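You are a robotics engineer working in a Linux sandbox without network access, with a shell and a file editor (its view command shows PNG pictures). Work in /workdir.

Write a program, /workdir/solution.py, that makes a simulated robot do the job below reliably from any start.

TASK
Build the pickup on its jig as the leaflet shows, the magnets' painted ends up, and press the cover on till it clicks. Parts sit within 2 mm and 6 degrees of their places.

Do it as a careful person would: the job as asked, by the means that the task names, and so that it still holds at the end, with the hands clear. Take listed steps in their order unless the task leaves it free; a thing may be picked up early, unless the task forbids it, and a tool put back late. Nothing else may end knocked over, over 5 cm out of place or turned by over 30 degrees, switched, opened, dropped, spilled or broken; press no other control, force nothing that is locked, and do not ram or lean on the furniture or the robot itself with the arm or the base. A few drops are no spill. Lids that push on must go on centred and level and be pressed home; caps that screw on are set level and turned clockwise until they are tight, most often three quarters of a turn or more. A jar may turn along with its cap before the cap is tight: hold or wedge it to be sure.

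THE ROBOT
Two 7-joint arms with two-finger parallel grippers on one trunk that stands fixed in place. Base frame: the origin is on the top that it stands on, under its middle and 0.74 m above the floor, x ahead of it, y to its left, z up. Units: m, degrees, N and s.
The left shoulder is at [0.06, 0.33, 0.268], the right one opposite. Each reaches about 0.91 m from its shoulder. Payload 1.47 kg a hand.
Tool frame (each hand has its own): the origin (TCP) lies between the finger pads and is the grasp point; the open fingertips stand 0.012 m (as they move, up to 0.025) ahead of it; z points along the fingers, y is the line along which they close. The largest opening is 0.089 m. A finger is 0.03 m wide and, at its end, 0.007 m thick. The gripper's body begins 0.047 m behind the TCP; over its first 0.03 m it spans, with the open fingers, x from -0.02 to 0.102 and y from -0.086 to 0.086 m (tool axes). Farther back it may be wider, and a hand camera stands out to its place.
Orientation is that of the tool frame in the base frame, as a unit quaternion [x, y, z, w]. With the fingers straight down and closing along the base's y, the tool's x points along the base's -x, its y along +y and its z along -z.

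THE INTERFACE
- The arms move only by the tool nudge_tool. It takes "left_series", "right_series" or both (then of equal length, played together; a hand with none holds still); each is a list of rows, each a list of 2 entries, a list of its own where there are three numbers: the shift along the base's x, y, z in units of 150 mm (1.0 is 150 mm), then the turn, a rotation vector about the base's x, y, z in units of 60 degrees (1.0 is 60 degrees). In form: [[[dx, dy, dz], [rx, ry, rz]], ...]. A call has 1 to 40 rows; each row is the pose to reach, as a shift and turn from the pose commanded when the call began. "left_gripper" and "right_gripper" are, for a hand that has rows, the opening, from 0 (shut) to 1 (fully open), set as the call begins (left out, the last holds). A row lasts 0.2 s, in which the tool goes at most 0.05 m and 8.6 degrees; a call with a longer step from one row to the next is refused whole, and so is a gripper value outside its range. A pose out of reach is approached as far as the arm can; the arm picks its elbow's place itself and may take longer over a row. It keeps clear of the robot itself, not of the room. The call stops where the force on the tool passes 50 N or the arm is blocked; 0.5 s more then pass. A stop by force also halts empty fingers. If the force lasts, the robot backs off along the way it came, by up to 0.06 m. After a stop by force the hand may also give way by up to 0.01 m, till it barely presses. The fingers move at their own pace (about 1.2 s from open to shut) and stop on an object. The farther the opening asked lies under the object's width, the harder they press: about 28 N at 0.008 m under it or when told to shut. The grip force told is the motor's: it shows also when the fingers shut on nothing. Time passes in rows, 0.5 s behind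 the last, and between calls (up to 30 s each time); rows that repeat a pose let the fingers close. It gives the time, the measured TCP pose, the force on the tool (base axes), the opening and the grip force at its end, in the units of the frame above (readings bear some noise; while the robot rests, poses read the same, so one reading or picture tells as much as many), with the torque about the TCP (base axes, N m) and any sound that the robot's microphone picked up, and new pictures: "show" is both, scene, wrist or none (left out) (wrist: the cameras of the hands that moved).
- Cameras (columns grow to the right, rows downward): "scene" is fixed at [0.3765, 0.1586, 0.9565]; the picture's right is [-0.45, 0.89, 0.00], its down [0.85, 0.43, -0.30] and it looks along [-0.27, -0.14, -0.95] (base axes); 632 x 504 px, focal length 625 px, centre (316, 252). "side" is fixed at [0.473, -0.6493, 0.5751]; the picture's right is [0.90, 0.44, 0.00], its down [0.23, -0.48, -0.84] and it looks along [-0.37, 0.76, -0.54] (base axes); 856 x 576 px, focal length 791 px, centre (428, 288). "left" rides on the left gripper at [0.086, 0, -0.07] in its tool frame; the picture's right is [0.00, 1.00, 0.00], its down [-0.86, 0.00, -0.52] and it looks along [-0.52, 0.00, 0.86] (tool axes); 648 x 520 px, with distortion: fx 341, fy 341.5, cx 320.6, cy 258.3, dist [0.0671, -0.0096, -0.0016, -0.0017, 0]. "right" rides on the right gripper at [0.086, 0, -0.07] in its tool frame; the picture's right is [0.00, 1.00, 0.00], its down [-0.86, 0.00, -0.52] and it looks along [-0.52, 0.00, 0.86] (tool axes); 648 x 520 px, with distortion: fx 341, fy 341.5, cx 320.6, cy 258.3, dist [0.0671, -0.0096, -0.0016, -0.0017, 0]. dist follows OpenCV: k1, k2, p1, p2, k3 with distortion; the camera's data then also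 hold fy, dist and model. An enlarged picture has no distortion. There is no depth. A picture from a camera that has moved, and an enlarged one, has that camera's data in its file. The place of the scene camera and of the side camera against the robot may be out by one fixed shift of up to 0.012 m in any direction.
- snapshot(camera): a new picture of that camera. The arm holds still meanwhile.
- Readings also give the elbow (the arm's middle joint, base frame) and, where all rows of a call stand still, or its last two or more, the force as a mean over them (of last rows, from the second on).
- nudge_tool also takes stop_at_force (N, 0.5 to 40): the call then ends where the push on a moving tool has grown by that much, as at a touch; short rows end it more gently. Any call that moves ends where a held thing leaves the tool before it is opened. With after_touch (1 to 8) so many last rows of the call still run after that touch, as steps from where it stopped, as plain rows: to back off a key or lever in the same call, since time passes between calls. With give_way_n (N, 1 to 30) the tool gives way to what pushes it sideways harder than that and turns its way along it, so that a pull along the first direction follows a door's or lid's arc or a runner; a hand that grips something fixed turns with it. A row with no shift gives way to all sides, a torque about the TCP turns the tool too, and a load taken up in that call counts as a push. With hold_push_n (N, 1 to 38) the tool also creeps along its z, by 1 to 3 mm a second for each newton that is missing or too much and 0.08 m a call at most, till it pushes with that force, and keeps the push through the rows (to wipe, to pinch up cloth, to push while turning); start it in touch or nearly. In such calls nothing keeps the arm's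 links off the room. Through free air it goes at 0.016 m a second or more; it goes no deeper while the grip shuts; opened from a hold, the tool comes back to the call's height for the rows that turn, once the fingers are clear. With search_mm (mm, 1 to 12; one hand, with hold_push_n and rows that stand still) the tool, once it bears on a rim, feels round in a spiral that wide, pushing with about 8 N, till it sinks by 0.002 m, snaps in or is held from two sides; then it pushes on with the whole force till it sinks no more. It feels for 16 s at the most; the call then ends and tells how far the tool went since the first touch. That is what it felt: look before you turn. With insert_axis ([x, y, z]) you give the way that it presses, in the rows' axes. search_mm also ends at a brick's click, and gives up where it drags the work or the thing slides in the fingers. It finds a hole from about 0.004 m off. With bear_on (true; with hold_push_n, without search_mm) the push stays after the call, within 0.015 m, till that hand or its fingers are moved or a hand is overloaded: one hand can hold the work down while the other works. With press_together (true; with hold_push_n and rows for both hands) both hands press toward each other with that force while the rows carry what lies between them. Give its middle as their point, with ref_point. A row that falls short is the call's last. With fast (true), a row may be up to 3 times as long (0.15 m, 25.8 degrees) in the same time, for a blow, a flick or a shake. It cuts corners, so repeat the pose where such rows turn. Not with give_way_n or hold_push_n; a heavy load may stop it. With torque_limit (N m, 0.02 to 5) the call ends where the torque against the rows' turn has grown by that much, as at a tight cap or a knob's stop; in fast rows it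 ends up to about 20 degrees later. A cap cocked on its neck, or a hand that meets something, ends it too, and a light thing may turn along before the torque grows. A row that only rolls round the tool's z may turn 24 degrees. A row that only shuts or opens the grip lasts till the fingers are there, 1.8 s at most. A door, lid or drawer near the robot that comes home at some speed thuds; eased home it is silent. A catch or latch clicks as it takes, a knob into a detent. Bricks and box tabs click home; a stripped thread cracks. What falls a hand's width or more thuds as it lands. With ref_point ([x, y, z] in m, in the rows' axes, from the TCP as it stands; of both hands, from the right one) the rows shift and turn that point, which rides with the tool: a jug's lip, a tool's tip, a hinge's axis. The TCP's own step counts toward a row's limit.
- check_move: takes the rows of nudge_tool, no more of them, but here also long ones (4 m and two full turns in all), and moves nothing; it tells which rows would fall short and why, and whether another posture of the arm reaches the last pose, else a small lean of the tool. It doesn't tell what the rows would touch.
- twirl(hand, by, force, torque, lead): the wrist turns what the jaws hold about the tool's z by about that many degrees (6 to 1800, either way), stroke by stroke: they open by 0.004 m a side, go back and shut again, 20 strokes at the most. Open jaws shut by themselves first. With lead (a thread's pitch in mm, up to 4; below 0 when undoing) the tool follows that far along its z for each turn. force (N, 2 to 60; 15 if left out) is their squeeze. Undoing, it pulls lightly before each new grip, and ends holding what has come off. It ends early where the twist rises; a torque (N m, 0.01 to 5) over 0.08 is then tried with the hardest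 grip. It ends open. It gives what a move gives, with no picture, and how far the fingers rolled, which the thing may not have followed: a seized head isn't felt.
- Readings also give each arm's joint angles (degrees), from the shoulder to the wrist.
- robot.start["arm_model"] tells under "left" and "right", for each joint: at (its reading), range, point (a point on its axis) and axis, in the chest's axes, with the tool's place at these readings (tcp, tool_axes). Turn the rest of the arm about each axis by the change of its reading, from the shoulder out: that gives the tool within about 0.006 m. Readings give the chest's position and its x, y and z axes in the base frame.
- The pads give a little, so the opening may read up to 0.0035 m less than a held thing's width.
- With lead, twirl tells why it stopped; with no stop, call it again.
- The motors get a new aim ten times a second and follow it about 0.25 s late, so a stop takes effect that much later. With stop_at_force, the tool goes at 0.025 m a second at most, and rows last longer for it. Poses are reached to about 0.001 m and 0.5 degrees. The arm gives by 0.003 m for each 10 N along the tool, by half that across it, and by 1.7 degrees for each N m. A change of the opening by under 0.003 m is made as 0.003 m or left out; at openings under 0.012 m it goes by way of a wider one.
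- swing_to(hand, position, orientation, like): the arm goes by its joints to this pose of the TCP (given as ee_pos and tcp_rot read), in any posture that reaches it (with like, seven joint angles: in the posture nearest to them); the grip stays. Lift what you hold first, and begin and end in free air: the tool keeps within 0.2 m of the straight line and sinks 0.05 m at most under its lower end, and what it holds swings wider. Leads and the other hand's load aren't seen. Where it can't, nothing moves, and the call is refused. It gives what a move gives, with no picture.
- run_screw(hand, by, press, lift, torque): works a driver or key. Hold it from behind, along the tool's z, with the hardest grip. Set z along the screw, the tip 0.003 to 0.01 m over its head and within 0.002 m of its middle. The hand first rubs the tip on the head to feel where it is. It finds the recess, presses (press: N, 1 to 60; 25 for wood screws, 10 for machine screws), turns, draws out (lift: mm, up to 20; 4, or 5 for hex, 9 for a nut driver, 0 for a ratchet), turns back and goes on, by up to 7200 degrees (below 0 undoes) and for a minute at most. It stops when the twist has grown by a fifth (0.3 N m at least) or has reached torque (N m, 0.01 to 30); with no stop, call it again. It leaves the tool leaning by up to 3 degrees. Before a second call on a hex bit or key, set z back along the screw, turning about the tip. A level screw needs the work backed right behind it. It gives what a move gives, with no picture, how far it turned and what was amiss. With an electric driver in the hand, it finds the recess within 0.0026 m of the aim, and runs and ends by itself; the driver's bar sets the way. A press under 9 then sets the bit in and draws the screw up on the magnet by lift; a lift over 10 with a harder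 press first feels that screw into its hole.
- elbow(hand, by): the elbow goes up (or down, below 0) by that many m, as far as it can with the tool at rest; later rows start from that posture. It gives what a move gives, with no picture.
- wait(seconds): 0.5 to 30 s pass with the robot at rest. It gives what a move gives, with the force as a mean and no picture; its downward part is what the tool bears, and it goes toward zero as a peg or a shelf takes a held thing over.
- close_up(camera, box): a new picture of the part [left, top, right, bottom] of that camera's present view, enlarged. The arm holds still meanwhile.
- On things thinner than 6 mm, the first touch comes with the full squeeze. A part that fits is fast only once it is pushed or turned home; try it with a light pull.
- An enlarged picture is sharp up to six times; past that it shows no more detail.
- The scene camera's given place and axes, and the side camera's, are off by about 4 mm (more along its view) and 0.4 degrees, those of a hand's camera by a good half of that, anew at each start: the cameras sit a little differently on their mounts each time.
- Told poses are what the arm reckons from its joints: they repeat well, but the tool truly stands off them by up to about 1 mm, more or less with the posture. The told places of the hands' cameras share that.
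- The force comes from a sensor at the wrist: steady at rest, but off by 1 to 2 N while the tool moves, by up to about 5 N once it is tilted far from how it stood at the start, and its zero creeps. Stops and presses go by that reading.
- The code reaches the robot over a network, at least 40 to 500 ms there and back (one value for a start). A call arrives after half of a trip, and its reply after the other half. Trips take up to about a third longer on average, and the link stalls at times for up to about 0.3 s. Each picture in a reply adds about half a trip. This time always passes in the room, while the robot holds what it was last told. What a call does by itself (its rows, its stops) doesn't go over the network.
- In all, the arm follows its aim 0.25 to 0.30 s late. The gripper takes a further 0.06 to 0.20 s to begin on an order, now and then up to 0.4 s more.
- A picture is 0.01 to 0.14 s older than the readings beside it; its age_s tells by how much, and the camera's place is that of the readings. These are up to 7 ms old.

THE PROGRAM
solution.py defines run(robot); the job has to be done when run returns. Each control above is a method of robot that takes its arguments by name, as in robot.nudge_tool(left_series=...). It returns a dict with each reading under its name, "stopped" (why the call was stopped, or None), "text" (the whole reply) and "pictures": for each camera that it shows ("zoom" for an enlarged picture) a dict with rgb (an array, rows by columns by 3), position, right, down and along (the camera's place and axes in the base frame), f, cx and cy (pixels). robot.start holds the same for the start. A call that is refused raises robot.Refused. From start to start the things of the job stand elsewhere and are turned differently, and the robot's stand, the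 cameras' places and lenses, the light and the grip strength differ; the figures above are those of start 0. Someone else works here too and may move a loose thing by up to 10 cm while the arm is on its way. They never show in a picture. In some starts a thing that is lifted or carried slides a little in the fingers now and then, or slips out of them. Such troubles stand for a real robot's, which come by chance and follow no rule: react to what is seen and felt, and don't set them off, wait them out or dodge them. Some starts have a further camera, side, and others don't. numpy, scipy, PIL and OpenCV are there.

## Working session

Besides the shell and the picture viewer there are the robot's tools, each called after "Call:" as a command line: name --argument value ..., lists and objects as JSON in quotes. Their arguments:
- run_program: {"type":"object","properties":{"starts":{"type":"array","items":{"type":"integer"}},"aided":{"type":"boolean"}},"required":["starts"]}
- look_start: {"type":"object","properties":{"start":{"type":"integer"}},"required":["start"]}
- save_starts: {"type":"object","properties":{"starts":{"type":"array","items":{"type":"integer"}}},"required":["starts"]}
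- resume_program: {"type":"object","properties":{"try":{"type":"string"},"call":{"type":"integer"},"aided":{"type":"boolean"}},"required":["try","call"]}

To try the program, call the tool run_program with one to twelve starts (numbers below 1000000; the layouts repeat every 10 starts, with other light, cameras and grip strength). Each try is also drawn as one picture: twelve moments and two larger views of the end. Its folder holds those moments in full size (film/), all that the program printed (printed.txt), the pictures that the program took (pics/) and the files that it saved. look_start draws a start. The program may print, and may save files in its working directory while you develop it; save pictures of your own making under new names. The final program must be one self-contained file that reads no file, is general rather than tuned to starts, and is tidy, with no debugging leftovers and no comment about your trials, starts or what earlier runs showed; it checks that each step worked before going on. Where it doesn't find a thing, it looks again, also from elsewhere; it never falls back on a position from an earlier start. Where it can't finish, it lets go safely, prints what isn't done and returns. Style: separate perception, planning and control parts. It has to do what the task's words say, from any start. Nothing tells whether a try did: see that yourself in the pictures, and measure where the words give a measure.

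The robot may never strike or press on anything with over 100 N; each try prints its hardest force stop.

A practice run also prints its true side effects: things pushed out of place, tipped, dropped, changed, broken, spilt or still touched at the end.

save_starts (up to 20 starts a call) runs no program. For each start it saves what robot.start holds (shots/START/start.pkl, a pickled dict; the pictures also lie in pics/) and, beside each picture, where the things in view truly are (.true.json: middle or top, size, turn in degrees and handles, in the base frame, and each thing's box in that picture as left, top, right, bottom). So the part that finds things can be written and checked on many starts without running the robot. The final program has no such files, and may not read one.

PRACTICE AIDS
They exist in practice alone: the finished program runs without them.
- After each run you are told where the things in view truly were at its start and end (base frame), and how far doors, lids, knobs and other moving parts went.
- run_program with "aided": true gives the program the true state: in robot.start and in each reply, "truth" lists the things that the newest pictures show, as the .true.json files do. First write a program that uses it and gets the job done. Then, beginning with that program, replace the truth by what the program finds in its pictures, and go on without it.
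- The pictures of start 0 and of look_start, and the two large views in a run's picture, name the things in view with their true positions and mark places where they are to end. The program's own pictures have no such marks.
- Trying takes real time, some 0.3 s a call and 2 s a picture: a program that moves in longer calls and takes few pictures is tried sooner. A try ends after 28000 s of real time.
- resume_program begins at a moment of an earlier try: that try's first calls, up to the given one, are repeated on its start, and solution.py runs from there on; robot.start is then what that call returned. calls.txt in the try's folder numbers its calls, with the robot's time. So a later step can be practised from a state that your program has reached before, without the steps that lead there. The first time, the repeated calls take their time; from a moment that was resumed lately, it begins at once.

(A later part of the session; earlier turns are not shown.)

Call:
run_program --starts '[40,41,42,43,44,45,46,47,48,49,50,51]'

```text
start 40: the program ran to its end; ended at 591 s after 324 calls; force stops 0; side effects: none; picture: runs/036_start40/film.png
truly, at the start (base frame, m): copper base plate middle [0.188, -0.175, 0.018], turned 92.0 degrees; wound bobbin middle [0.113, -0.235, 0.017], turned 162.0 degrees; blue-tipped pole magnet middle [0.219, -0.036, 0.01], turned 3.0 degrees; blue-tipped pole magnet middle [0.093, 0.198, 0.01], turned -110.0 degrees; red-tipped pole magnet middle [0.166, 0.228, 0.011], turned -4.0 degrees; red-tipped pole magnet middle [0.165, 0.171, 0.011], turned 44.0 degrees; blue-tipped pole magnet middle [0.075, 0.136, 0.01], turned -132.0 degrees; blue-tipped pole magnet middle [0.123, 0.216, 0.02], turned -90.0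 degrees; pickup cover middle [0.023, -0.14, 0.013], turned -77.0 degrees; pickup parts board middle [0.125, -0.178, 0.009], turned 92.0 degrees; magnet rack middle [0.123, 0.18, 0.009], turned 90.0 degrees; pickup jig middle [0.133, -0.03, 0.019], turned 90.0 degrees
truly, at the end (base frame, m): copper base plate middle [0.137, -0.029, 0.028], turned 90.0 degrees; wound bobbin middle [0.137, -0.029, 0.037], turned 90.0 degrees; blue-tipped pole magnet middle [0.133, -0.044, 0.039], turned 75.0 degrees; blue-tipped pole magnet middle [0.133, -0.002, 0.039], turned -105.0 degrees; red-tipped pole magnet middle [0.133, -0.023, 0.04], turned 59.0 degrees; red-tipped pole magnet middle [0.133, -0.034, 0.04], turned -32.0 degrees; blue-tipped pole magnet middle [0.133, -0.013, 0.039], turned -103.0 degrees; blue-tipped pole magnet middle [0.133, -0.055, 0.039], turned -90.0 degrees; pickup cover middle [0.133, -0.029, 0.039], turned -90.0 degrees
[39] base plate: stopped in row 6 (left hand): the held thing left the tool; the commanded pose is now the measured one
[67] base plate: the left hand fell short on its way
[72] base plate: the left hand fell short of its pose
[324] real 1124 cpu 175 sim 591.2

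start 41: the program ran to its end; ended at 895 s after 374 calls; force stops 0; side effects: none; picture: runs/036_start41/film.png
truly, at the start (base frame, m): copper base plate middle [0.116, 0.02, 0.018], turned -88.0 degrees; wound bobbin middle [0.18, 0.022, 0.017], turned -88.0 degrees; blue-tipped pole magnet middle [0.103, -0.237, 0.01], turned -164.0 degrees; blue-tipped pole magnet middle [0.208, -0.401, 0.01], turned 106.0 degrees; red-tipped pole magnet middle [0.177, -0.344, 0.021], turned 90.0 degrees; red-tipped pole magnet middle [0.144, -0.406, 0.011], turned 37.0 degrees; blue-tipped pole magnet middle [0.215, -0.369, 0.01], turned -91.0 degrees; blue-tipped pole magnet middle [0.134, -0.431, 0.01], turned -4.0 degrees; pickup cover middle [0.24, 0.025, 0.016], turned -88.0 degrees; pickup leaflet middle [0.477, -0.176, 0.133], turned -76.0 degrees; pickup parts board middle [0.179, 0.022, 0.009], turned -88.0 degrees; red plug middle [0.219, -0.8, 0.006], turned 90.0 degrees; red patch lead middle [0.24, -0.717, 0.003]; red plug middle [0.259, -0.8, 0.006], turned 86.0 degrees; pickup jig middle [0.167, -0.17, 0.019], turned -90.0 degrees; blue plug middle [0.301, -0.8, 0.006], turned 125.0 degrees
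truly, at the end (base frame, m): copper base plate middle [0.163, -0.17, 0.028], turned -90.0 degrees; wound bobbin middle [0.163, -0.169, 0.037], turned -90.0 degrees; blue-tipped pole magnet middle [0.103, -0.237, 0.01], turned -164.0 degrees; blue-tipped pole magnet middle [0.208, -0.401, 0.01], turned 106.0 degrees; red-tipped pole magnet middle [0.176, -0.313, 0.02], turned 3.0 degrees; red-tipped pole magnet middle [0.167, -0.164, 0.04], turned 112.0 degrees; blue-tipped pole magnet middle [0.215, -0.369, 0.01], turned -91.0 degrees; blue-tipped pole magnet middle [0.134, -0.431, 0.01], turned -4.0 degrees; pickup cover middle [0.241, 0.025, 0.016], turned -88.0 degrees
[139] red magnet in hole 4: stopped in row 7 (left hand): the held thing left the tool; the commanded pose is now the measured one
[152] red magnet in hole 4: there is no way of taking it
[169] red magnet in hole 4: there is no way of taking it
[186] red magnet in hole 4: there is no way of taking it
[204] red magnet in hole 4: there is no way of taking it
[221] red magnet in hole 4: there is no way of taking it
[238] red magnet in hole 4: there is no way of taking it
[255] red magnet in hole 4: there is no way of taking it
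[272] red magnet in hole 4: there is no way of taking it
[300] red magnet in hole 4: there is no way of taking it
[317] red magnet in hole 4: there is no way of taking it
[335] red magnet in hole 4: there is no way of taking it
[353] red magnet in hole 4: there is no way of taking it
[370] red magnet in hole 4: there is no way of taking it
[370] Stopped: gave up on the red magnet in hole 4. Not done: red magnet in hole 4, blue magnet in hole 2, blue magnet in hole 5, blue magnet in hole 1, blue magnet in hole 6, cover.
[374] real 1607 cpu 329 sim 894.8

start 42: the program ran to its end; ended at 434 s after 246 calls; force stops 0; side effects: none; picture: runs/036_start42/film.png
truly, at the start (base frame, m): copper base plate middle [0.124, 0.197, 0.018], turned -90.0 degrees; wound bobbin middle [0.213, 0.226, 0.017], turned 74.0 degrees; blue-tipped pole magnet middle [0.109, -0.151, 0.01], turned 13.0 degrees; blue-tipped pole magnet middle [0.212, -0.156, 0.01], turned -39.0 degrees; red-tipped pole magnet middle [0.136, -0.121, 0.011], turned -144.0 degrees; blue-tipped pole magnet middle [0.177, -0.168, 0.02], turned 90.0 degrees; blue-tipped pole magnet middle [0.14, -0.169, 0.01], turned 1.0 degrees; pickup cover middle [0.299, 0.155, 0.013], turned -163.0 degrees; pickup leaflet middle [0.501, -0.013, 0.133], turned -95.0 degrees; pickup parts board middle [0.187, 0.197, 0.009], turned -90.0 degrees; magnet rack middle [0.177, -0.18, 0.009], turned -90.0 degrees; pickup jig middle [0.167, 0.03, 0.019], turned -90.0 degrees; yellow patch lead middle [0.403, -0.516, 0.003]
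truly, at the end (base frame, m): copper base plate middle [0.163, 0.03, 0.028], turned -90.0 degrees; wound bobbin middle [0.163, 0.03, 0.037], turned -90.0 degrees; blue-tipped pole magnet middle [0.167, 0.055, 0.039], turned 66.0 degrees; blue-tipped pole magnet middle [0.167, 0.004, 0.039], turned -45.0 degrees; red-tipped pole magnet middle [0.167, 0.035, 0.04], turned -128.0 degrees; red-tipped pole magnet middle [0.167, 0.024, 0.04], turned -14.0 degrees; blue-tipped pole magnet middle [0.167, 0.045, 0.039], turned 77.0 degrees; blue-tipped pole magnet middle [0.167, 0.014, 0.039], turned 90.0 degrees; pickup cover middle [0.167, 0.03, 0.039], turned -90.0 degrees
[246] real 828 cpu 76 sim 434.1

start 43: the program ran to its end; ended at 469 s after 248 calls; force stops 0; side effects: none; picture: runs/036_start43/film.png
truly, at the start (base frame, m): copper base plate middle [0.114, 0.12, 0.018], turned -90.0 degrees; wound bobbin middle [0.171, 0.171, 0.017], turned 96.0 degrees; blue-tipped pole magnet middle [0.118, -0.195, 0.01], turned 172.0 degrees; blue-tipped pole magnet middle [0.227, -0.328, 0.01], turned 171.0 degrees; red-tipped pole magnet middle [0.177, -0.34, 0.021], turned 90.0 degrees; pickup cover middle [0.286, 0.097, 0.011], turned 84.0 degrees; pickup leaflet middle [0.502, -0.035, 0.133], turned -84.0 degrees; yellow patch lead middle [0.403, -0.616, 0.003]; blue patch lead middle [0.321, -0.616, 0.003]; red patch lead middle [0.239, -0.617, 0.003]; yellow plug middle [0.383, -0.7, 0.006], turned 96.0 degrees; blue plug middle [0.341, -0.7, 0.006], turned 87.0 degrees; yellow plug middle [0.423, -0.7, 0.006], turned 65.0 degrees; blue plug middle [0.301, -0.7, 0.006], turned 125.0 degrees; red plug middle [0.259, -0.7, 0.006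], turned 86.0 degrees; pickup jig middle [0.167, -0.07, 0.019], turned -90.0 degrees
truly, at the end (base frame, m): copper base plate middle [0.164, -0.07, 0.028], turned -90.0 degrees; wound bobbin middle [0.163, -0.071, 0.037], turned -90.0 degrees; blue-tipped pole magnet middle [0.167, -0.055, 0.039], turned 137.0 degrees; blue-tipped pole magnet middle [0.167, -0.086, 0.039], turned -165.0 degrees; red-tipped pole magnet middle [0.167, -0.065, 0.04], turned -13.0 degrees; red-tipped pole magnet middle [0.167, -0.075, 0.04], turned 41.0 degrees; blue-tipped pole magnet middle [0.167, -0.044, 0.039], turned 97.0 degrees; blue-tipped pole magnet middle [0.167, -0.096, 0.039], turned 47.0 degrees; pickup cover middle [0.167, -0.071, 0.039], turned -90.0 degrees
[248] real 880 cpu 80 sim 468.8

start 44: the program ran to its end; ended at 468 s after 251 calls; force stops 0; side effects: none; picture: runs/036_start44/film.png
truly, at the start (base frame, m): copper base plate middle [0.108, 0.179, 0.018], turned -92.0 degrees; wound bobbin middle [0.172, 0.177, 0.017], turned -92.0 degrees; blue-tipped pole magnet middle [0.082, 0.063, 0.01], turned 96.0 degrees; blue-tipped pole magnet middle [0.177, -0.192, 0.02], turned 90.0 degrees; red-tipped pole magnet middle [0.223, -0.13, 0.011], turned 86.0 degrees; red-tipped pole magnet middle [0.142, -0.16, 0.011], turned -116.0 degrees; blue-tipped pole magnet middle [0.212, -0.185, 0.01], turned 80.0 degrees; blue-tipped pole magnet middle [0.22, -0.225, 0.01], turned -120.0 degrees; pickup cover middle [0.284, 0.126, 0.007], turned -119.0 degrees; pickup leaflet middle [0.483, 0.055, 0.133], turned -94.0 degrees; pickup parts board middle [0.171, 0.177, 0.009], turned -92.0 degrees; magnet rack middle [0.177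, -0.18, 0.009], turned -90.0 degrees; pickup jig middle [0.167, 0.03, 0.019], turned -90.0 degrees
truly, at the end (base frame, m): copper base plate middle [0.163, 0.03, 0.028], turned -90.0 degrees; wound bobbin middle [0.163, 0.03, 0.037], turned -90.0 degrees; blue-tipped pole magnet middle [0.167, 0.004, 0.039], turned 112.0 degrees; blue-tipped pole magnet middle [0.167, 0.046, 0.039], turned 112.0 degrees; red-tipped pole magnet middle [0.167, 0.036, 0.04], turned 77.0 degrees; red-tipped pole magnet middle [0.167, 0.025, 0.04], turned -129.0 degrees; blue-tipped pole magnet middle [0.167, 0.056, 0.039], turned 65.0 degrees; blue-tipped pole magnet middle [0.167, 0.015, 0.039], turned -165.0 degrees; pickup cover middle [0.167, 0.03, 0.039], turned -90.0 degrees
[251] real 895 cpu 100 sim 467.4

start 45: the program ran to its end; ended at 546 s after 326 calls; force stops 0; side effects: none; picture: runs/036_start45/film.png
truly, at the start (base frame, m): copper base plate middle [0.116, 0.054, 0.018], turned -93.0 degrees; wound bobbin middle [0.18, 0.05, 0.017], turned -93.0 degrees; blue-tipped pole magnet middle [0.28, -0.29, 0.01], turned -118.0 degrees; blue-tipped pole magnet middle [0.153, -0.347, 0.01], turned 29.0 degrees; blue-tipped pole magnet middle [0.185, -0.318, 0.02], turned 89.0 degrees; pickup cover middle [0.241, 0.047, 0.016], turned -93.0 degrees; pickup leaflet middle [0.462, -0.065, 0.133], turned -83.0 degrees; yellow patch lead middle [0.403, -0.666, 0.003]; blue patch lead middle [0.321, -0.666, 0.003]; pickup parts board middle [0.179, 0.05, 0.009], turned -93.0 degrees; pickup jig middle [0.167, -0.12, 0.019], turned -90.0 degrees; yellow plug middle [0.423, -0.75, 0.006], turned 65.0 degrees; yellow plug middle [0.383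, -0.75, 0.006], turned 96.0 degrees; blue plug middle [0.341, -0.75, 0.006], turned 87.0 degrees; blue plug middle [0.301, -0.75, 0.006], turned 125.0 degrees; magnet rack middle [0.184, -0.33, 0.009], turned -91.0 degrees
truly, at the end (base frame, m): copper base plate middle [0.163, -0.119, 0.028], turned -90.0 degrees; wound bobbin middle [0.163, -0.119, 0.037], turned -90.0 degrees; blue-tipped pole magnet middle [0.167, -0.104, 0.039], turned -119.0 degrees; blue-tipped pole magnet middle [0.167, -0.145, 0.039], turned 32.0 degrees; red-tipped pole magnet middle [0.167, -0.125, 0.04], turned 14.0 degrees; red-tipped pole magnet middle [0.167, -0.114, 0.04], turned -94.0 degrees; blue-tipped pole magnet middle [0.167, -0.135, 0.039], turned 137.0 degrees; blue-tipped pole magnet middle [0.167, -0.094, 0.039], turned -98.0 degrees; pickup cover middle [0.167, -0.119, 0.039], turned -90.0 degrees
[62] bobbin: stopped in row 3 (left hand): the held thing left the tool; the commanded pose is now the measured one
[326] real 999 cpu 124 sim 545.7

start 46: the program ran to its end; ended at 3177 s after 1339 calls; force stops 0; side effects: none; picture: runs/036_start46/film.png
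truly, at the start (base frame, m): copper base plate middle [0.115, 0.2, 0.018], turned -100.0 degrees; wound bobbin middle [0.178, 0.189, 0.017], turned -100.0 degrees; blue-tipped pole magnet middle [0.236, -0.279, 0.01], turned -100.0 degrees; blue-tipped pole magnet middle [0.136, -0.214, 0.01], turned 140.0 degrees; red-tipped pole magnet middle [0.227, -0.163, 0.011], turned 157.0 degrees; red-tipped pole magnet middle [0.141, -0.169, 0.003], turned -90.0 degrees; blue-tipped pole magnet middle [0.219, -0.194, 0.01], turned 11.0 degrees; blue-tipped pole magnet middle [0.177, -0.216, 0.02], turned 90.0 degrees; pickup cover middle [0.28, 0.139, 0.014], turned 164.0 degrees; pickup leaflet middle [0.504, 0.052, 0.133], turned -77.0 degrees; pickup jig middle [0.167, 0.03, 0.019], turned -90.0 degrees; magnet rack middle [0.177, -0.18, 0.009], turned -90.0 degrees; pickup parts board middle [0.177, 0.189, 0.009], turned -100.0 degrees; yellow patch lead middle [0.403, -0.516, 0.003]; blue patch lead middle [0.321, -0.516, 0.003]; red patch lead middle [0.239, -0.517, 0.003]
truly, at the end (base frame, m): copper base plate middle [0.162, 0.03, 0.028], turned -90.0 degrees; wound bobbin middle [0.163, 0.03, 0.037], turned -90.0 degrees; blue-tipped pole magnet middle [0.167, 0.045, 0.039], turned -78.0 degrees; blue-tipped pole magnet middle [0.167, 0.004, 0.039], turned -160.0 degrees; red-tipped pole magnet middle [0.167, 0.035, 0.04], turned 168.0 degrees; red-tipped pole magnet middle [0.167, 0.025, 0.04], turned -120.0 degrees; blue-tipped pole magnet middle [0.167, 0.014, 0.039], turned -14.0 degrees; blue-tipped pole magnet middle [0.167, 0.056, 0.039], turned 75.0 degrees; pickup cover middle [0.28, 0.139, 0.014], turned 164.0 degrees
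[42] base plate: it had to be set down for another grasp
[263] blue magnet in hole 6: it is not in its place
[347] blue magnet in hole 6: it could not be made out well enough to take it
[433] blue magnet in hole 6: it could not be made out well enough to take it
[499] blue magnet in hole 6: it could not be made out well enough to take it
[585] blue magnet in hole 6: it could not be made out well enough to take it
[631] blue magnet in hole 6: it could not be made out well enough to take it
[711] blue magnet in hole 6: it could not be made out well enough to take it
[809] blue magnet in hole 6: it could not be made out well enough to take it
[893] blue magnet in hole 6: it could not be made out well enough to take it
[993] blue magnet in hole 6: it could not be made out well enough to take it
[1089] blue magnet in hole 6: it could not be made out well enough to take it
[1182] blue magnet in hole 6: it could not be made out well enough to take it
[1243] blue magnet in hole 6: it could not be made out well enough to take it
[1335] blue magnet in hole 6: it could not be made out well enough to take it
[1335] Stopped: gave up on the blue magnet in hole 6. Not done: blue magnet in hole 6, cover.
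[1339] real 4981 cpu 1081 sim 3176.6

start 47: the program ran to its end; ended at 512 s after 301 calls; force stops 0; side effects: none; picture: runs/036_start47/film.png
truly, at the start (base frame, m): copper base plate middle [0.107, 0.146, 0.018], turned -79.0 degrees; wound bobbin middle [0.172, 0.192, 0.017], turned 72.0 degrees; blue-tipped pole magnet middle [0.288, -0.131, 0.01], turned 28.0 degrees; blue-tipped pole magnet middle [0.218, -0.263, 0.003], turned -175.0 degrees; red-tipped pole magnet middle [0.199, -0.218, 0.021], turned 69.0 degrees; blue-tipped pole magnet middle [0.173, -0.285, 0.02], turned 69.0 degrees; pickup cover middle [0.282, 0.179, 0.013], turned -120.0 degrees; pickup leaflet middle [0.499, -0.031, 0.133], turned -76.0 degrees; yellow patch lead middle [0.403, -0.566, 0.003]; blue patch lead middle [0.321, -0.566, 0.003]; yellow plug middle [0.423, -0.65, 0.006], turned 65.0 degrees; yellow plug middle [0.383, -0.65, 0.006], turned 96.0 degrees; pickup jig middle [0.167, -0.02, 0.019], turned -90.0 degrees; red patch lead middle [0.239, -0.567, 0.003]; pickup parts board middle [0.169, 0.158, 0.009], turned -79.0 degrees; red plug middle [0.219, -0.65, 0.006], turned 90.0 degrees
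truly, at the end (base frame, m): copper base plate middle [0.163, -0.02, 0.028], turned -90.0 degrees; wound bobbin middle [0.163, -0.019, 0.037], turned -90.0 degrees; blue-tipped pole magnet middle [0.167, -0.004, 0.039], turned 12.0 degrees; blue-tipped pole magnet middle [0.167, -0.046, 0.039], turned 0.0 degrees; red-tipped pole magnet middle [0.167, -0.015, 0.04], turned 75.0 degrees; red-tipped pole magnet middle [0.167, -0.025, 0.04], turned 62.0 degrees; blue-tipped pole magnet middle [0.167, 0.006, 0.039], turned 176.0 degrees; blue-tipped pole magnet middle [0.167, -0.035, 0.039], turned 90.0 degrees; pickup cover middle [0.167, -0.019, 0.039], turned -90.0 degrees
[155] blue magnet in hole 5: stopped in row 14 (left hand): the held thing left the tool; the commanded pose is now the measured one
[236] blue magnet in hole 6: it had to be set down for another grasp
[301] real 995 cpu 133 sim 512.4

start 48: the program ran to its end; ended at 454 s after 290 calls; force stops 0; side effects: none; picture: runs/036_start48/film.png
truly, at the start (base frame, m): copper base plate middle [0.106, 0.025, 0.018], turned -94.0 degrees; wound bobbin middle [0.17, 0.021, 0.017], turned -94.0 degrees; blue-tipped pole magnet middle [0.25, -0.333, 0.01], turned -125.0 degrees; blue-tipped pole magnet middle [0.177, -0.344, 0.02], turned -145.0 degrees; red-tipped pole magnet middle [0.209, -0.412, 0.011], turned 27.0 degrees; red-tipped pole magnet middle [0.222, -0.379, 0.011], turned 29.0 degrees; blue-tipped pole magnet middle [0.225, -0.327, 0.01], turned -35.0 degrees; blue-tipped pole magnet middle [0.137, -0.409, 0.01], turned -15.0 degrees; pickup cover middle [0.303, -0.074, 0.007], turned -62.0 degrees; pickup leaflet middle [0.496, -0.121, 0.133],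 turned -79.0 degrees; pickup parts board middle [0.169, 0.021, 0.009], turned -94.0 degrees; pickup jig middle [0.167, -0.17, 0.019], turned -90.0 degrees; red plug middle [0.219, -0.8, 0.006], turned 90.0 degrees; red patch lead middle [0.24, -0.717, 0.003]; red plug middle [0.259, -0.8, 0.006], turned 86.0 degrees; blue plug middle [0.301, -0.8, 0.006], turned 125.0 degrees
truly, at the end (base frame, m): copper base plate middle [0.163, -0.17, 0.028], turned -90.0 degrees; wound bobbin middle [0.163, -0.17, 0.037], turned -90.0 degrees; blue-tipped pole magnet middle [0.167, -0.155, 0.039], turned -134.0 degrees; blue-tipped pole magnet middle [0.167, -0.144, 0.039], turned -143.0 degrees; red-tipped pole magnet middle [0.167, -0.175, 0.04], turned 37.0 degrees; red-tipped pole magnet middle [0.167, -0.165, 0.04], turned 28.0 degrees; blue-tipped pole magnet middle [0.167, -0.186, 0.039], turned -46.0 degrees; blue-tipped pole magnet middle [0.167, -0.196, 0.039], turned 90.0 degrees; pickup cover middle [0.167, -0.17, 0.039], turned -90.0 degrees
[290] real 899 cpu 96 sim 454.4

start 49: the program ran to its end; ended at 7131 s after 3042 calls; force stops 0; side effects: none; picture: runs/036_start49/film.png
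truly, at the start (base frame, m): copper base plate middle [0.117, 0.088, 0.018], turned -88.0 degrees; wound bobbin middle [0.181, 0.09, 0.017], turned -88.0 degrees; blue-tipped pole magnet middle [0.099, -0.22, 0.01], turned 129.0 degrees; blue-tipped pole magnet middle [0.208, -0.333, 0.01], turned -140.0 degrees; red-tipped pole magnet middle [0.135, -0.225, 0.011], turned 116.0 degrees; red-tipped pole magnet middle [0.225, -0.312, 0.011], turned -142.0 degrees; blue-tipped pole magnet middle [0.145, -0.268, 0.01], turned 119.0 degrees; blue-tipped pole magnet middle [0.141, -0.247, 0.01], turned 18.0 degrees; pickup cover middle [0.31, 0.057, 0.012], turned 31.0 degrees; pickup leaflet middle [0.505, -0.114, 0.133], turned -80.0 degrees; yellow patch lead middle [0.403, -0.616, 0.003]; blue patch lead middle [0.321, -0.616, 0.003]; yellow plug middle [0.383, -0.7, 0.006], turned 96.0 degrees; yellow plug middle [0.423, -0.7, 0.006], turned 65.0 degrees; blue plug middle [0.341, -0.7, 0.006], turned 87.0 degrees; blue plug middle [0.301, -0.7, 0.006], turned 125.0 degrees
truly, at the end (base frame, m): copper base plate middle [0.163, -0.07, 0.028], turned -90.0 degrees; wound bobbin middle [0.163, -0.07, 0.037], turned -90.0 degrees; blue-tipped pole magnet middle [0.099, -0.22, 0.01], turned 129.0 degrees; blue-tipped pole magnet middle [0.208, -0.333, 0.01], turned -140.0 degrees; red-tipped pole magnet middle [0.167, -0.075, 0.04], turned 114.0 degrees; red-tipped pole magnet middle [0.167, -0.065, 0.04], turned -151.0 degrees; blue-tipped pole magnet middle [0.145, -0.268, 0.01], turned 119.0 degrees; blue-tipped pole magnet middle [0.141, -0.247, 0.01], turned 18.0 degrees; pickup cover middle [0.31, 0.057, 0.012], turned 31.0 degrees
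truly, parts that move: shipping box right back ear turns from 90 (shut) to 0 (open) degrees: 0 at the start, 0 to 0 on the way, 0 at the end; shipping box right side turns from 90 (shut) to 0 (open) degrees: 0 at the start, 0 to 0 on the way, 0 at the end; shipping box right lid wing turns from 90 (shut) to 0 (open) degrees: 0 at the start, 0 to 0 on the way, 0 at the end
[133] red magnet in hole 4: it is not in its place
[308] red magnet in hole 4: it could not be made out well enough to take it
[482] red magnet in hole 4: it could not be made out well enough to take it
[739] red magnet in hole 4: it could not be made out well enough to take it
[998] red magnet in hole 4: it could not be made out well enough to take it
[1257] red magnet in hole 4: it could not be made out well enough to take it
[1514] red magnet in hole 4: it could not be made out well enough to take it
[1772] red magnet in hole 4: it could not be made out well enough to take it
[2034] red magnet in hole 4: it could not be made out well enough to take it
[2298] red magnet in hole 4: it could not be made out well enough to take it
[2559] red magnet in hole 4: it could not be made out well enough to take it
[2824] red magnet in hole 4: it could not be made out well enough to take it
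[3004] red magnet in hole 4: it could not be made out well enough to take it
[3039] red magnet in hole 4: it could not be made out well enough to take it
[3039] Stopped: gave up on the red magnet in hole 4. Not done: red magnet in hole 4, blue magnet in hole 2, blue magnet in hole 5, blue magnet in hole 1, blue magnet in hole 6, cover.
[3042] real 10039 cpu 2386 sim 7130.9

start 50: the program ran to its end; ended at 458 s after 268 calls; force stops 0; side effects: none; picture: runs/036_start50/film.png
truly, at the start (base frame, m): copper base plate middle [0.188, -0.175, 0.018], turned 92.0 degrees; wound bobbin middle [0.113, -0.235, 0.017], turned 162.0 degrees; blue-tipped pole magnet middle [0.219, -0.036, 0.01], turned 3.0 degrees; blue-tipped pole magnet middle [0.093, 0.198, 0.01], turned -110.0 degrees; red-tipped pole magnet middle [0.166, 0.228, 0.011], turned -4.0 degrees; red-tipped pole magnet middle [0.165, 0.171, 0.011], turned 44.0 degrees; blue-tipped pole magnet middle [0.075, 0.136, 0.01], turned -132.0 degrees; blue-tipped pole magnet middle [0.123, 0.216, 0.02], turned -90.0 degrees; pickup cover middle [0.023, -0.14, 0.013], turned -77.0 degrees; magnet rack middle [0.123, 0.18, 0.009], turned 90.0 degrees; pickup parts board middle [0.125, -0.178, 0.009], turned 92.0 degrees; pickup jig middle [0.133, -0.03, 0.019], turned 90.0 degrees
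truly, at the end (base frame, m): copper base plate middle [0.137, -0.03, 0.028], turned 90.0 degrees; wound bobbin middle [0.137, -0.031, 0.037], turned 90.0 degrees; blue-tipped pole magnet middle [0.133, -0.046, 0.039], turned 15.0 degrees; blue-tipped pole magnet middle [0.133, -0.004, 0.039], turned 104.0 degrees; red-tipped pole magnet middle [0.133, -0.035, 0.04], turned -11.0 degrees; red-tipped pole magnet middle [0.133, -0.025, 0.04], turned -32.0 degrees; blue-tipped pole magnet middle [0.133, -0.015, 0.039], turned -106.0 degrees; blue-tipped pole magnet middle [0.133, -0.056, 0.039], turned -75.0 degrees; pickup cover middle [0.133, -0.031, 0.039], turned -90.0 degrees
[199] blue magnet in hole 6: the fingers met something on their way down
[268] real 973 cpu 154 sim 457.6

start 51: the program ran to its end; ended at 494 s after 290 calls; force stops 0; side effects: none; picture: runs/036_start51/film.png
truly, at the start (base frame, m): copper base plate middle [0.116, 0.02, 0.018], turned -88.0 degrees; wound bobbin middle [0.18, 0.022, 0.017], turned -88.0 degrees; blue-tipped pole magnet middle [0.103, -0.237, 0.01], turned -165.0 degrees; blue-tipped pole magnet middle [0.208, -0.401, 0.01], turned 106.0 degrees; red-tipped pole magnet middle [0.177, -0.344, 0.021], turned 90.0 degrees; red-tipped pole magnet middle [0.144, -0.406, 0.011], turned 37.0 degrees; blue-tipped pole magnet middle [0.215, -0.369, 0.01], turned -91.0 degrees; blue-tipped pole magnet middle [0.134, -0.431, 0.01], turned -4.0 degrees; pickup cover middle [0.241, 0.025, 0.016], turned -88.0 degrees; pickup leaflet middle [0.477, -0.176, 0.133], turned -76.0 degrees; pickup parts board middle [0.179, 0.022, 0.009], turned -88.0 degrees; pickup jig middle [0.167, -0.17, 0.019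], turned -90.0 degrees; red plug middle [0.219, -0.8, 0.006], turned 90.0 degrees; red patch lead middle [0.239, -0.717, 0.003]; red plug middle [0.259, -0.8, 0.006], turned 86.0 degrees; blue plug middle [0.301, -0.8, 0.006], turned 125.0 degrees
truly, at the end (base frame, m): copper base plate middle [0.163, -0.17, 0.028], turned -90.0 degrees; wound bobbin middle [0.163, -0.17, 0.037], turned -90.0 degrees; blue-tipped pole magnet middle [0.168, -0.186, 0.039], turned -151.0 degrees; blue-tipped pole magnet middle [0.167, -0.144, 0.039], turned 164.0 degrees; red-tipped pole magnet middle [0.167, -0.175, 0.04], turned 45.0 degrees; red-tipped pole magnet middle [0.167, -0.165, 0.04], turned 111.0 degrees; blue-tipped pole magnet middle [0.167, -0.155, 0.039], turned -8.0 degrees; blue-tipped pole magnet middle [0.167, -0.196, 0.039], turned 90.0 degrees; pickup cover middle [0.167, -0.17, 0.039], turned -90.0 degrees
[290] real 959 cpu 115 sim 494.0
```

```bash
cd /workdir; cat dev_tail.py; cat lg.sh; cat crop.py; cat sn.py | head -60; ls runs/036_start46 | head -20
```

```text
import pickle as _pickle, time as _time, traceback as _tb, functools as _ft
np.set_printoptions(precision=1, suppress=True, linewidth=200)
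_LOG = open('log.txt', 'w'); _R = [None]; _SNAP = []
def _log(*a):
    r = _R[0]; print(f'[{len(r.log):3d} {r.t:5.0f}]', *a, file=_LOG, flush=True)
class _Rec:
    def __init__(s, robot):
        s.r, s.start, s.Refused, s.log, s.t0, s.t, s.truth = robot, robot.start, robot.Refused, [], _time.time(), 0, {}
    def __getattr__(s, name):
        def f(**kw):
            try: r = getattr(s.r, name)(**kw)
            except s.r.Refused as e:
                s.log.append((name, kw, 'Refused: ' + str(e))); _log('   REFUSED', name, str(e)[:200]); raise
            s.log.append((name, kw, r)); s.t = r.get('t', s.t)
            if name == 'close_up':
                s.truth = r.get('truth', []); _log('   picture', kw['camera'])
            elif name == 'check_move':
                if 'short' in r['text']: _log('   check SHORT', r['text'][-170:])
            else:
                h = kw.get('hand') or ('left' if 'left_series' in kw else 'right')
                extra = [l for l in r['text'].split('\n') if not l.startswith(('left_', 'right_', 'chest', 't:', 'left joints', 'right joints'))]
                q = np.array(r[h + '_joint angles'])
                _log('  ', name[:5], h[0], np.array(r[h + '_ee_pos']) * 1e3, 'w', round(r[h + '_grip_width'] * 1e3, 1), 'F', np.array(r[h + '_force']), q.round().astype(int),
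                     ('dq %.0f' % np.abs(q - kw['like']).max()) if 'like' in kw else '', *[f'{k}={v}' for k, v in kw.items() if k in ('stop_at_force', 'search_mm')], ' | '.join(extra)[:170])
            return r
        return f
_NAME = {PLATE: 'copper base plate', BOBBIN: 'wound bobbin', COVER: 'pickup cover', JIG: 'pickup jig', RACK: 'magnet rack', BOARD: 'pickup parts board', RED_MAGNET: 'red-tipped pole magnet', BLUE_MAGNET: 'blue-tipped pole magnet', LEAFLET: 'pickup leaflet'}
def _s(t):
    if isinstance(t, Thing):
        s = f'<{t.shape.name[:6]} {t.pose[:3, 3]} y{heading(t.pose[:3, 0]):.0f} t{t.tilt:.1f} s{t.support:.2f}/{t.sight:.2f}'
        c = t.middle if t.shape not in (PLATE, BOBBIN) else t.middle - 4 * t.pose[:3, 1]
        cand = [x for x in _R[0].truth if x['name'] == _NAME.get(t.shape) and 'centre' in x]
        if cand and t.shape is not LEAFLET:
            x = min(cand, key=lambda x: np.linalg.norm(np.array(x['centre']) * 1e3 - c)); e = c - np.array(x['centre']) * 1e3
            if np.linalg.norm(e) < 30: s += f" err{e} tt{x.get('tilt')}"
        return s + '>'
    if isinstance(t, Option):
        return f'<opt {t.hand} c{t.cost:.0f} {t.tool[:3, 3]} lean{angle_between(t.tool[:3, 2], -UP):.0f} yaw{heading(t.tool[:3, 0]):.0f} g{t.grasp.cost if t.grasp else 0:.0f} {None if t.posture is None else t.posture.round().astype(int)}>'
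    if isinstance(t, Step): return t.name
    if isinstance(t, list): return '[' + ' '.join(_s(x) for x in t) + ']'
    if isinstance(t, np.ndarray): return str(t[:3, 3] if t.shape == (4, 4) else t)
    return str(t)
def _wrap(owner, name, show=lambda a, r: _s(r)):
    f = owner[name] if isinstance(owner, dict) else getattr(owner, name)
    def g(*a, **k):
        t0 = _time.process_time(); r = f(*a, **k); _log(name, show(a, r), f'({_time.process_time() - t0:.1f}s)'); return r
    owner.__setitem__(name, g) if isinstance(owner, dict) else setattr(owner, name, g)
def _snap(tag, view, things): _SNAP.append((len(_R[0].log), tag, view.pose, [(t.shape.name, t.pose) for t in things if t]))
def _things(a, r): _snap('review', a[1], a[0].things); return '\n      '.join([''] + [_s(t) for t in a[0].things if a[1].frames(t.middle)])
_wrap(Bench, 'review', _things)
_wrap(Bench, 'measure', lambda a, r: (_snap('measure', a[2][0], [r]), _s(r))[1])
_wrap(Bench, 'sight_assembly', lambda a, r: (_snap('jig', a[1], [a[0].one(JIG)] + a[0].assembly()), f'{_s(r)} {_s(a[0].one(JIG))}')[1])
_wrap(Bench, 'lift_of')
_wrap(globals(), 'find_held', lambda a, r: (_snap('held', a[3], [r]), f'{_s(r)} moved {gap(a[2], inverse(a[1]) @ r.pose)}')[1])
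_wrap(globals(), 'true_mount', lambda a, r: None if r is None else gap(inverse(a[1]) @ a[0].pose, r))
_wrap(Job, 'carry'); _wrap(Job, 'plan_pick'); _wrap(Job, 'follow_up'); _wrap(Job, 'press'); _wrap(Job, 'insert', lambda a, r: f'search={a[3]} lift {r:.1f}'); _wrap(Job, 'set_aside'); _wrap(Job, 'make_room'); _wrap(Job, 'look_closer'); _wrap(Job, 'look_behind_jig', lambda a, r: _s(a[0].bench.all(LEAFLET)))
_wrap(Planner, 'route', lambda a, r: r and len(r)); _wrap(Planner, 'explore', lambda a, r: r and len(r))
_wrap(Job, 'build', lambda a, r: '=========== done ' + a[1].name)
_glide = Hands.glide
def _g(self, hand, way):
    arm, q = Arm(self.robot.start, hand), self.posture(hand)
    for p in way: q = q if q is None else arm.follow(q, p)
    r = _glide(self, hand, way); _log('glide', r, len(way), 'drift', None if q is None else (self.posture(hand) - q).round().astype(int)); return r
Hands.glide = _g
_DROP = DROPRATE; _MODE = 'DROPMODE'
if 'short' in _MODE: del STEPS[2:8]
_rng = np.random.default_rng(); _due = {}
class _Dropper:
    def __init__(s, robot): s.r, s.start, s.Refused, s.t, s.w = robot, robot.start, robot.Refused, 0, {}
    def drop(s, h, rows):
        _log('   DROP'); still = [[[0, 0, 0], [0, 0, 0]]]
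        s.r.nudge_tool(**{h + '_series': rows or still, h + '_gripper': (s.w[h] + 0.008) / 0.0889}); del _due[h]
        r = s.r.nudge_tool(**{h + '_series': still, h + '_gripper': 0}); r['stopped'] = 'the held thing left the tool'; return r
    def __getattr__(s, name):
        def f(**kw):
            h = kw.get('hand') or kw.get('camera') or ('left' if 'left_series' in kw else 'right'); g = kw.get(h + '_gripper')
            if g: _due.pop(h, None)
            if name == 'nudge_tool' and h in _due and s.t + 0.2 * len(kw[h + '_series']) + 0.5 > _due[h] and len(kw) == 1:
                rows = np.array(kw[h + '_series']); k = int(np.clip((_due[h] - s.t) / 0.2, 0, len(rows) - 1))
                if k: s.r.nudge_tool(**{h + '_series': rows[:k].tolist()})
                return s.drop(h, (rows[k:k + 3] - rows[k - 1] * (k > 0)).tolist() if k < 8 else (rows[k:k + 3] - rows[k - 1]).reshape(-1, 2, 3).__mul__([[1], [0]]).tolist())
            r = getattr(s.r, name)(**kw); s.t = r.get('t', s.t)
            if g == 0 and 0.004 < r[h + '_grip_width'] and abs(r[h + '_grip_width'] - 0.05) > 0.003 and _rng.random() < _DROP * (0.5 if abs(r[h + '_grip_width'] - 0.03) < 0.002 else 1):
                _due[h], s.w[h] = s.t + _rng.uniform(1.5, 9), r[h + '_grip_width']
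            return r
        return f
_print = print
def print(*a, **k):
    if not k: _print(f'[{len(_R[0].log)}]', *a); _log('!!!!', *a)
    else: _print(*a, **k)
_run = run
def run(robot):
    rec = _R[0] = _Rec(_Dropper(robot) if _DROP else robot)
    try: _run(rec)
    except Exception: print(_tb.format_exc())
    print('real', round(_time.time() - rec.t0), 'cpu', round(_time.process_time()), 'sim', rec.t)
    _pickle.dump((robot.start, rec.log), open('rec.pkl', 'wb')); _pickle.dump(_SNAP, open('snap.pkl', 'wb'))
#!/bin/bash
# lg.sh run from to [regex to drop]
awk -v a=$2 -v b=$3 '/^\[/{n=substr($0,2,3)+0} n>=a&&n<=b' runs/$1/log.txt | grep -v -E "picture|route|${4:-zzzz}" | sed -E 's/ +/ /g; s/\[ /[/g; s/ \]/]/g; s/ \([0-9.]+s\)//; s/stopped in row/st/; s/the force on the tool changed by as much as was asked.*/touch/' | cut -c1-190
# crop.py RUN x y z radius k1 k2 ... : enlarged crops round a point
exec(open('sn.py').read().split("if __name__")[0])
def crop(v,p,r,size=240,things=()):
    c=v.project(np.array(p,float)); s=size/(2*r*v.scale(np.array(p,float)))
    im=cv2.warpAffine(rgb(v),np.array([[s,0,size/2-s*c[0]],[0,s,size/2-s*c[1]]]),(size,size),flags=cv2.INTER_CUBIC)
    for t,col in zip(things,[(0,255,0),(0,255,255),(255,0,255)]*9):
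        e=facing_edges(t.edges,v.eye,t.solids); e=e[v.shows(e[:,0])]
        for x in (v.project(e[:,0])-c)*s+size/2: cv2.circle(im,(int(x[0]*16),int(x[1]*16)),10,col,-1,cv2.LINE_AA,4)
    return im
if __name__=='__main__':
    ims=[]
    for spec in sys.argv[1:]:
        run,p,ks=spec.split(':'); R=Run(run); *p,r=map(float,p.split(','))
        for k in ks.split(','):
            v=R.view(int(k.strip('d'))); im=crop(v,p,r,things=R.things(int(k.strip('d'))) if 'd' in k else ()); cv2.putText(im,f'{k} {v.scale(np.array(p)):.1f}',(5,18),0,0.55,(0,255,255),1); ims.append(im)
    sheet(ims,5,1.0)
exec(open('/workdir/lib.py').read())
SH={s.name:s for s in (JIG,RACK,BOARD,LEAFLET,PLATE,BOBBIN,COVER,*MAGNETS)}
class Run:
    def __init__(s,run):
        s.dir=f'/workdir/runs/{run}'; s.S,s.L=pickle.load(open(s.dir+'/rec.pkl','rb')); s.N=pickle.load(open(s.dir+'/snap.pkl','rb'))
    def readings(s,k):
        R=dict(s.S)
        for n,kw,r in s.L[:k]:
            if isinstance(r,dict): R.update(r)
        return R
    def view(s,k):
        n,kw,r=s.L[k-1]; assert n=='close_up',n; h=kw['camera']; R=s.readings(k); T=tool_of(R,h); w=1000*R[h+'_grip_width']
        pic=r['pictures']['zoom']; p0=camera_pose(pic)
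        poses=[x[2] for x in s.N if x[0]>=k and np.linalg.norm(x[2][:3,3]-p0[:3,3])<12]
        v=View(pic,poses[0] if poses else p0,Thing(finger_shape(w),T).solids+TRUNK); v.tool=T; v.truth=r.get('truth'); return v
    def things(s,k,tag=None): return [Thing(SH[n],p) for x in s.N if x[0]==k and (tag is None or x[1]==tag) for n,p in x[3]]
if __name__=='__main__':
    R=Run(sys.argv[1]); ims=[]
    for a in sys.argv[2:]:
        k=int(a.strip('r')); v=R.view(k); im=rgb(v) if 'r' in a else draw(v,R.things(k)); cv2.putText(im,str(k),(5,25),0,0.8,(0,255,255),2); ims.append(im)
    sheet(ims,2 if len(ims)<=4 else 3,1.0 if len(ims)<=4 else 0.8)
calls.txt
film
film.png
log.txt
pics
printed.txt
rec.pkl
snap.pkl
solution.py
```

```bash
cd /workdir; ./lg.sh 036_start46 225 265 "xxxx" | cut -c1-200
```

```text
[225 397] swing l [132.2 -213.4 119.9] w 12.8 F [-0.3 -0.3 0.2] [74 24 4 104 16 57 -112] dq 1 
[226 398] nudge l [132.5 -213.1 120.2] w 12.8 F [-0.2 -0.2 -0.1] [74 24 4 104 16 57 -112] 
[227 398] review 
 <rack [178.2 -179.6 0.] y90 t0.1 s1.00/0.59>
 <blue m [136.8 -213.8 -0.] y90 t0.0 s0.97/1.00>
[227 398] follow_up <opt left c33 [132.6 -213.8 38.7] lean15 yaw180 g11 [72 24 6 104 15 57 -111]>
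[228 400] nudge l [132.7 -214. 120.4] w 12.8 F [-0.3 -0.2 -0.1] [74 24 4 103 15 57 -112] 
[229 401] nudge l [132.4 -213.6 60.9] w 12.8 F [-0.5 -0.3 0.4] [73 30 5 106 16 49 -113] 
[230 401] measure <blue m [136.6 -214. -0.] y90 t0.0 s0.92/1.00>
[230 401] follow_up <opt left c33 [132.3 -214. 38.7] lean15 yaw180 g11 [72 24 6 104 15 57 -111]>
[231 403] nudge l [132.6 -213.7 56.8] w 12.8 F [-0.7 -0.5 0.4] [73 30 5 106 16 49 -114] 
[232 406] nudge l [132.5 -214. 38.4] w 12.8 F [-0.7 -0.5 0.] [73 32 6 106 16 46 -114] stop_at_force=4 
[233 407] nudge l [132.5 -213.9 38.4] w 6.3 F [-0.9 -0.4 0.3] [73 32 6 106 16 46 -114] 
[234 408] nudge l [132.6 -214.1 60.5] w 6.3 F [-1.1 -0.5 -0.7] [72 30 6 106 15 49 -113] 
[236 413] nudge l [167. -0.7 95.9] w 6.3 F [-0.6 0.3 0.2] [68 -16 3 162 24 24 -55] 
[236 413] glide None 15 drift [0 0 0 0 0 0 0]
[236 413] carry <opt left c17 [166.7 -1. 77.9] lean15 yaw-105 g0 [68 -16 3 162 24 24 -55]>
[237 413] sight_assembly [167.2 30.7 0.5] <jig [167.3 30.9 0.] y-90 t0.0 s0.57/0.33>
[238 416] nudge l [166. 0.6 96.3] w 6.3 F [-0.4 -0.2 0.2] [68 -16 3 162 24 24 -55] 
[239 416] sight_assembly [167.1 29.7 1.] <jig [167.3 30.3 0.] y-90 t0.0 s0.74/0.26>
[239 416] find_held <blue m [167.2 4.6 58.] y75 t0.3 s0.86/0.60> moved [-0. -0.2 -0.1 46.8 0.2 -173.8]
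[240 417] nudge l [166.8 0.6 87.9] w 6.3 F [-0.7 0.1 0.4] [69 -15 2 162 25 22 -57] 
[241 418] nudge l [166. 0.7 85.9] w 6.3 F [-0.6 -0.4 0.] [70 -14 2 163 27 20 -58] 
[242 420] nudge l [166.2 0.2 81.4] w 6.3 F [-0.7 0. 0.6] [70 -13 1 163 28 19 -59] stop_at_force=4 st 5 (left hand): touch
[242 420] insert search=False lift 14.1
[243 421] nudge l [166.3 -0.3 87.4] w 6.3 F [-0.5 0.1 0.4] [69 -14 2 162 26 21 -57] 
[244 422] nudge l [166.6 0.7 94.5] w 6.3 F [-0.4 -0.2 -0.1] [68 -16 3 162 24 23 -55] 
[245 422] sight_assembly [166.9 29.8 0.8] <jig [167. 30.3 0.] y-90 t0.0 s0.75/0.27>
[245 422] find_held <blue m [167.6 4.2 57.] y75 t0.5 s0.91/0.57> moved [-0.1 0.1 0. 0. -0.5 0.]
[246 424] nudge l [166.3 0.7 87.2] w 6.3 F [-0.7 0. 0.3] [69 -15 2 163 27 21 -58] 
[247 425] nudge l [166.1 0.7 85.1] w 6.3 F [-0.7 -0.1 0.2] [70 -14 2 163 27 20 -58] 
[248 427] nudge l [166.1 0.8 73.3] w 6.3 F [-0.6 0. 0.1] [71 -11 1 163 30 18 -61] stop_at_force=4 
[248 427] insert search=True lift 6.8
[249 428] nudge l [166. 0.8 73.2] w 12.8 F [-0.6 0. 0.2] [71 -11 1 163 30 17 -61] 
[250 430] nudge l [166.8 1.4 97.4] w 12.8 F [-0.5 -0.2 0.2] [68 -17 2 163 25 23 -56] 
[251 430] sight_assembly [166.9 29.5 0.9] <jig [167.1 30.1 0.] y-90 t0.0 s0.76/0.47>
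[251 430] lift_of 3.0978149137366415
[252 432] nudge l [166.2 1.6 119.8] w 12.8 F [-0.8 -0.2 0.2] [66 -22 4 162 22 28 -54] 
[253 435] swing l [167.4 0.1 121.1] w 12.8 F [-0.2 -0.1 0.2] [69 -14 3 151 1 43 71] dq 3 
[254 436] nudge l [167.4 0.6 95.5] w 0.0 F [-0.9 -0.3 0.1] [69 -10 4 153 1 38 71] 
[255 437] nudge l [167. 0.7 93.6] w 0.0 F [-0.5 -0.1 0.3] [69 -10 4 153 1 37 71] 
[256 438] nudge l [167.4 -0.3 91.4] w 0.0 F [-0.6 -0.1 -0.2] [68 -10 4 153 1 37 71] 
[257 442] nudge l [166.6 -0.6 72.4] w 0.0 F [-0.9 -0.2 1.4] [68 -6 4 153 1 33 71] stop_at_force=6 st 13 (left hand): touch
[258 443] nudge l [166.6 -0. 76.8] w 0.0 F [-1.1 -0.2 0.1] [68 -7 4 153 1 34 71] 
[259 444] nudge l [166.5 -0.1 97.1] w 0.0 F [-0.8 -0.8 0.5] [68 -10 4 152 2 38 70] 
[259 444] press 0.1413601349978535
[260 445] nudge l [166.9 0. 121.4] w 0.0 F [-0.8 -0.3 0.1] [68 -14 4 151 2 44 70] 
[261 447] swing l [100.5 5.3 143.1] w 0.0 F [-0.8 0.3 -0.1] [54 -26 39 154 0 47 90] dq 1 
[262 448] nudge l [100.5 5. 143.2] w 39.9 F [-0.8 0.4 0.] [54 -26 39 154 0 47 90] 
[263 448] sight_assembly [166.6 29.5 0.7] <jig [166.6 29.5 0.] y-90 t0.0 s0.70/0.98>
[263 448] lift_of 11.45600505972389
[263 448] !!!! blue magnet in hole 6: it is not in its place
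[264 452] swing l [21.2 -75.3 567.7] w 39.9 F [-0.4 0.3 -0.1] [69 -28 21 97 1 78 44] dq 3 
[265 454] swing l [60.2 196.8 840.6] w 39.9 F [0.1 0.4 0.1] [88 -30 -1 41 2 110 -1] dq 2 
```

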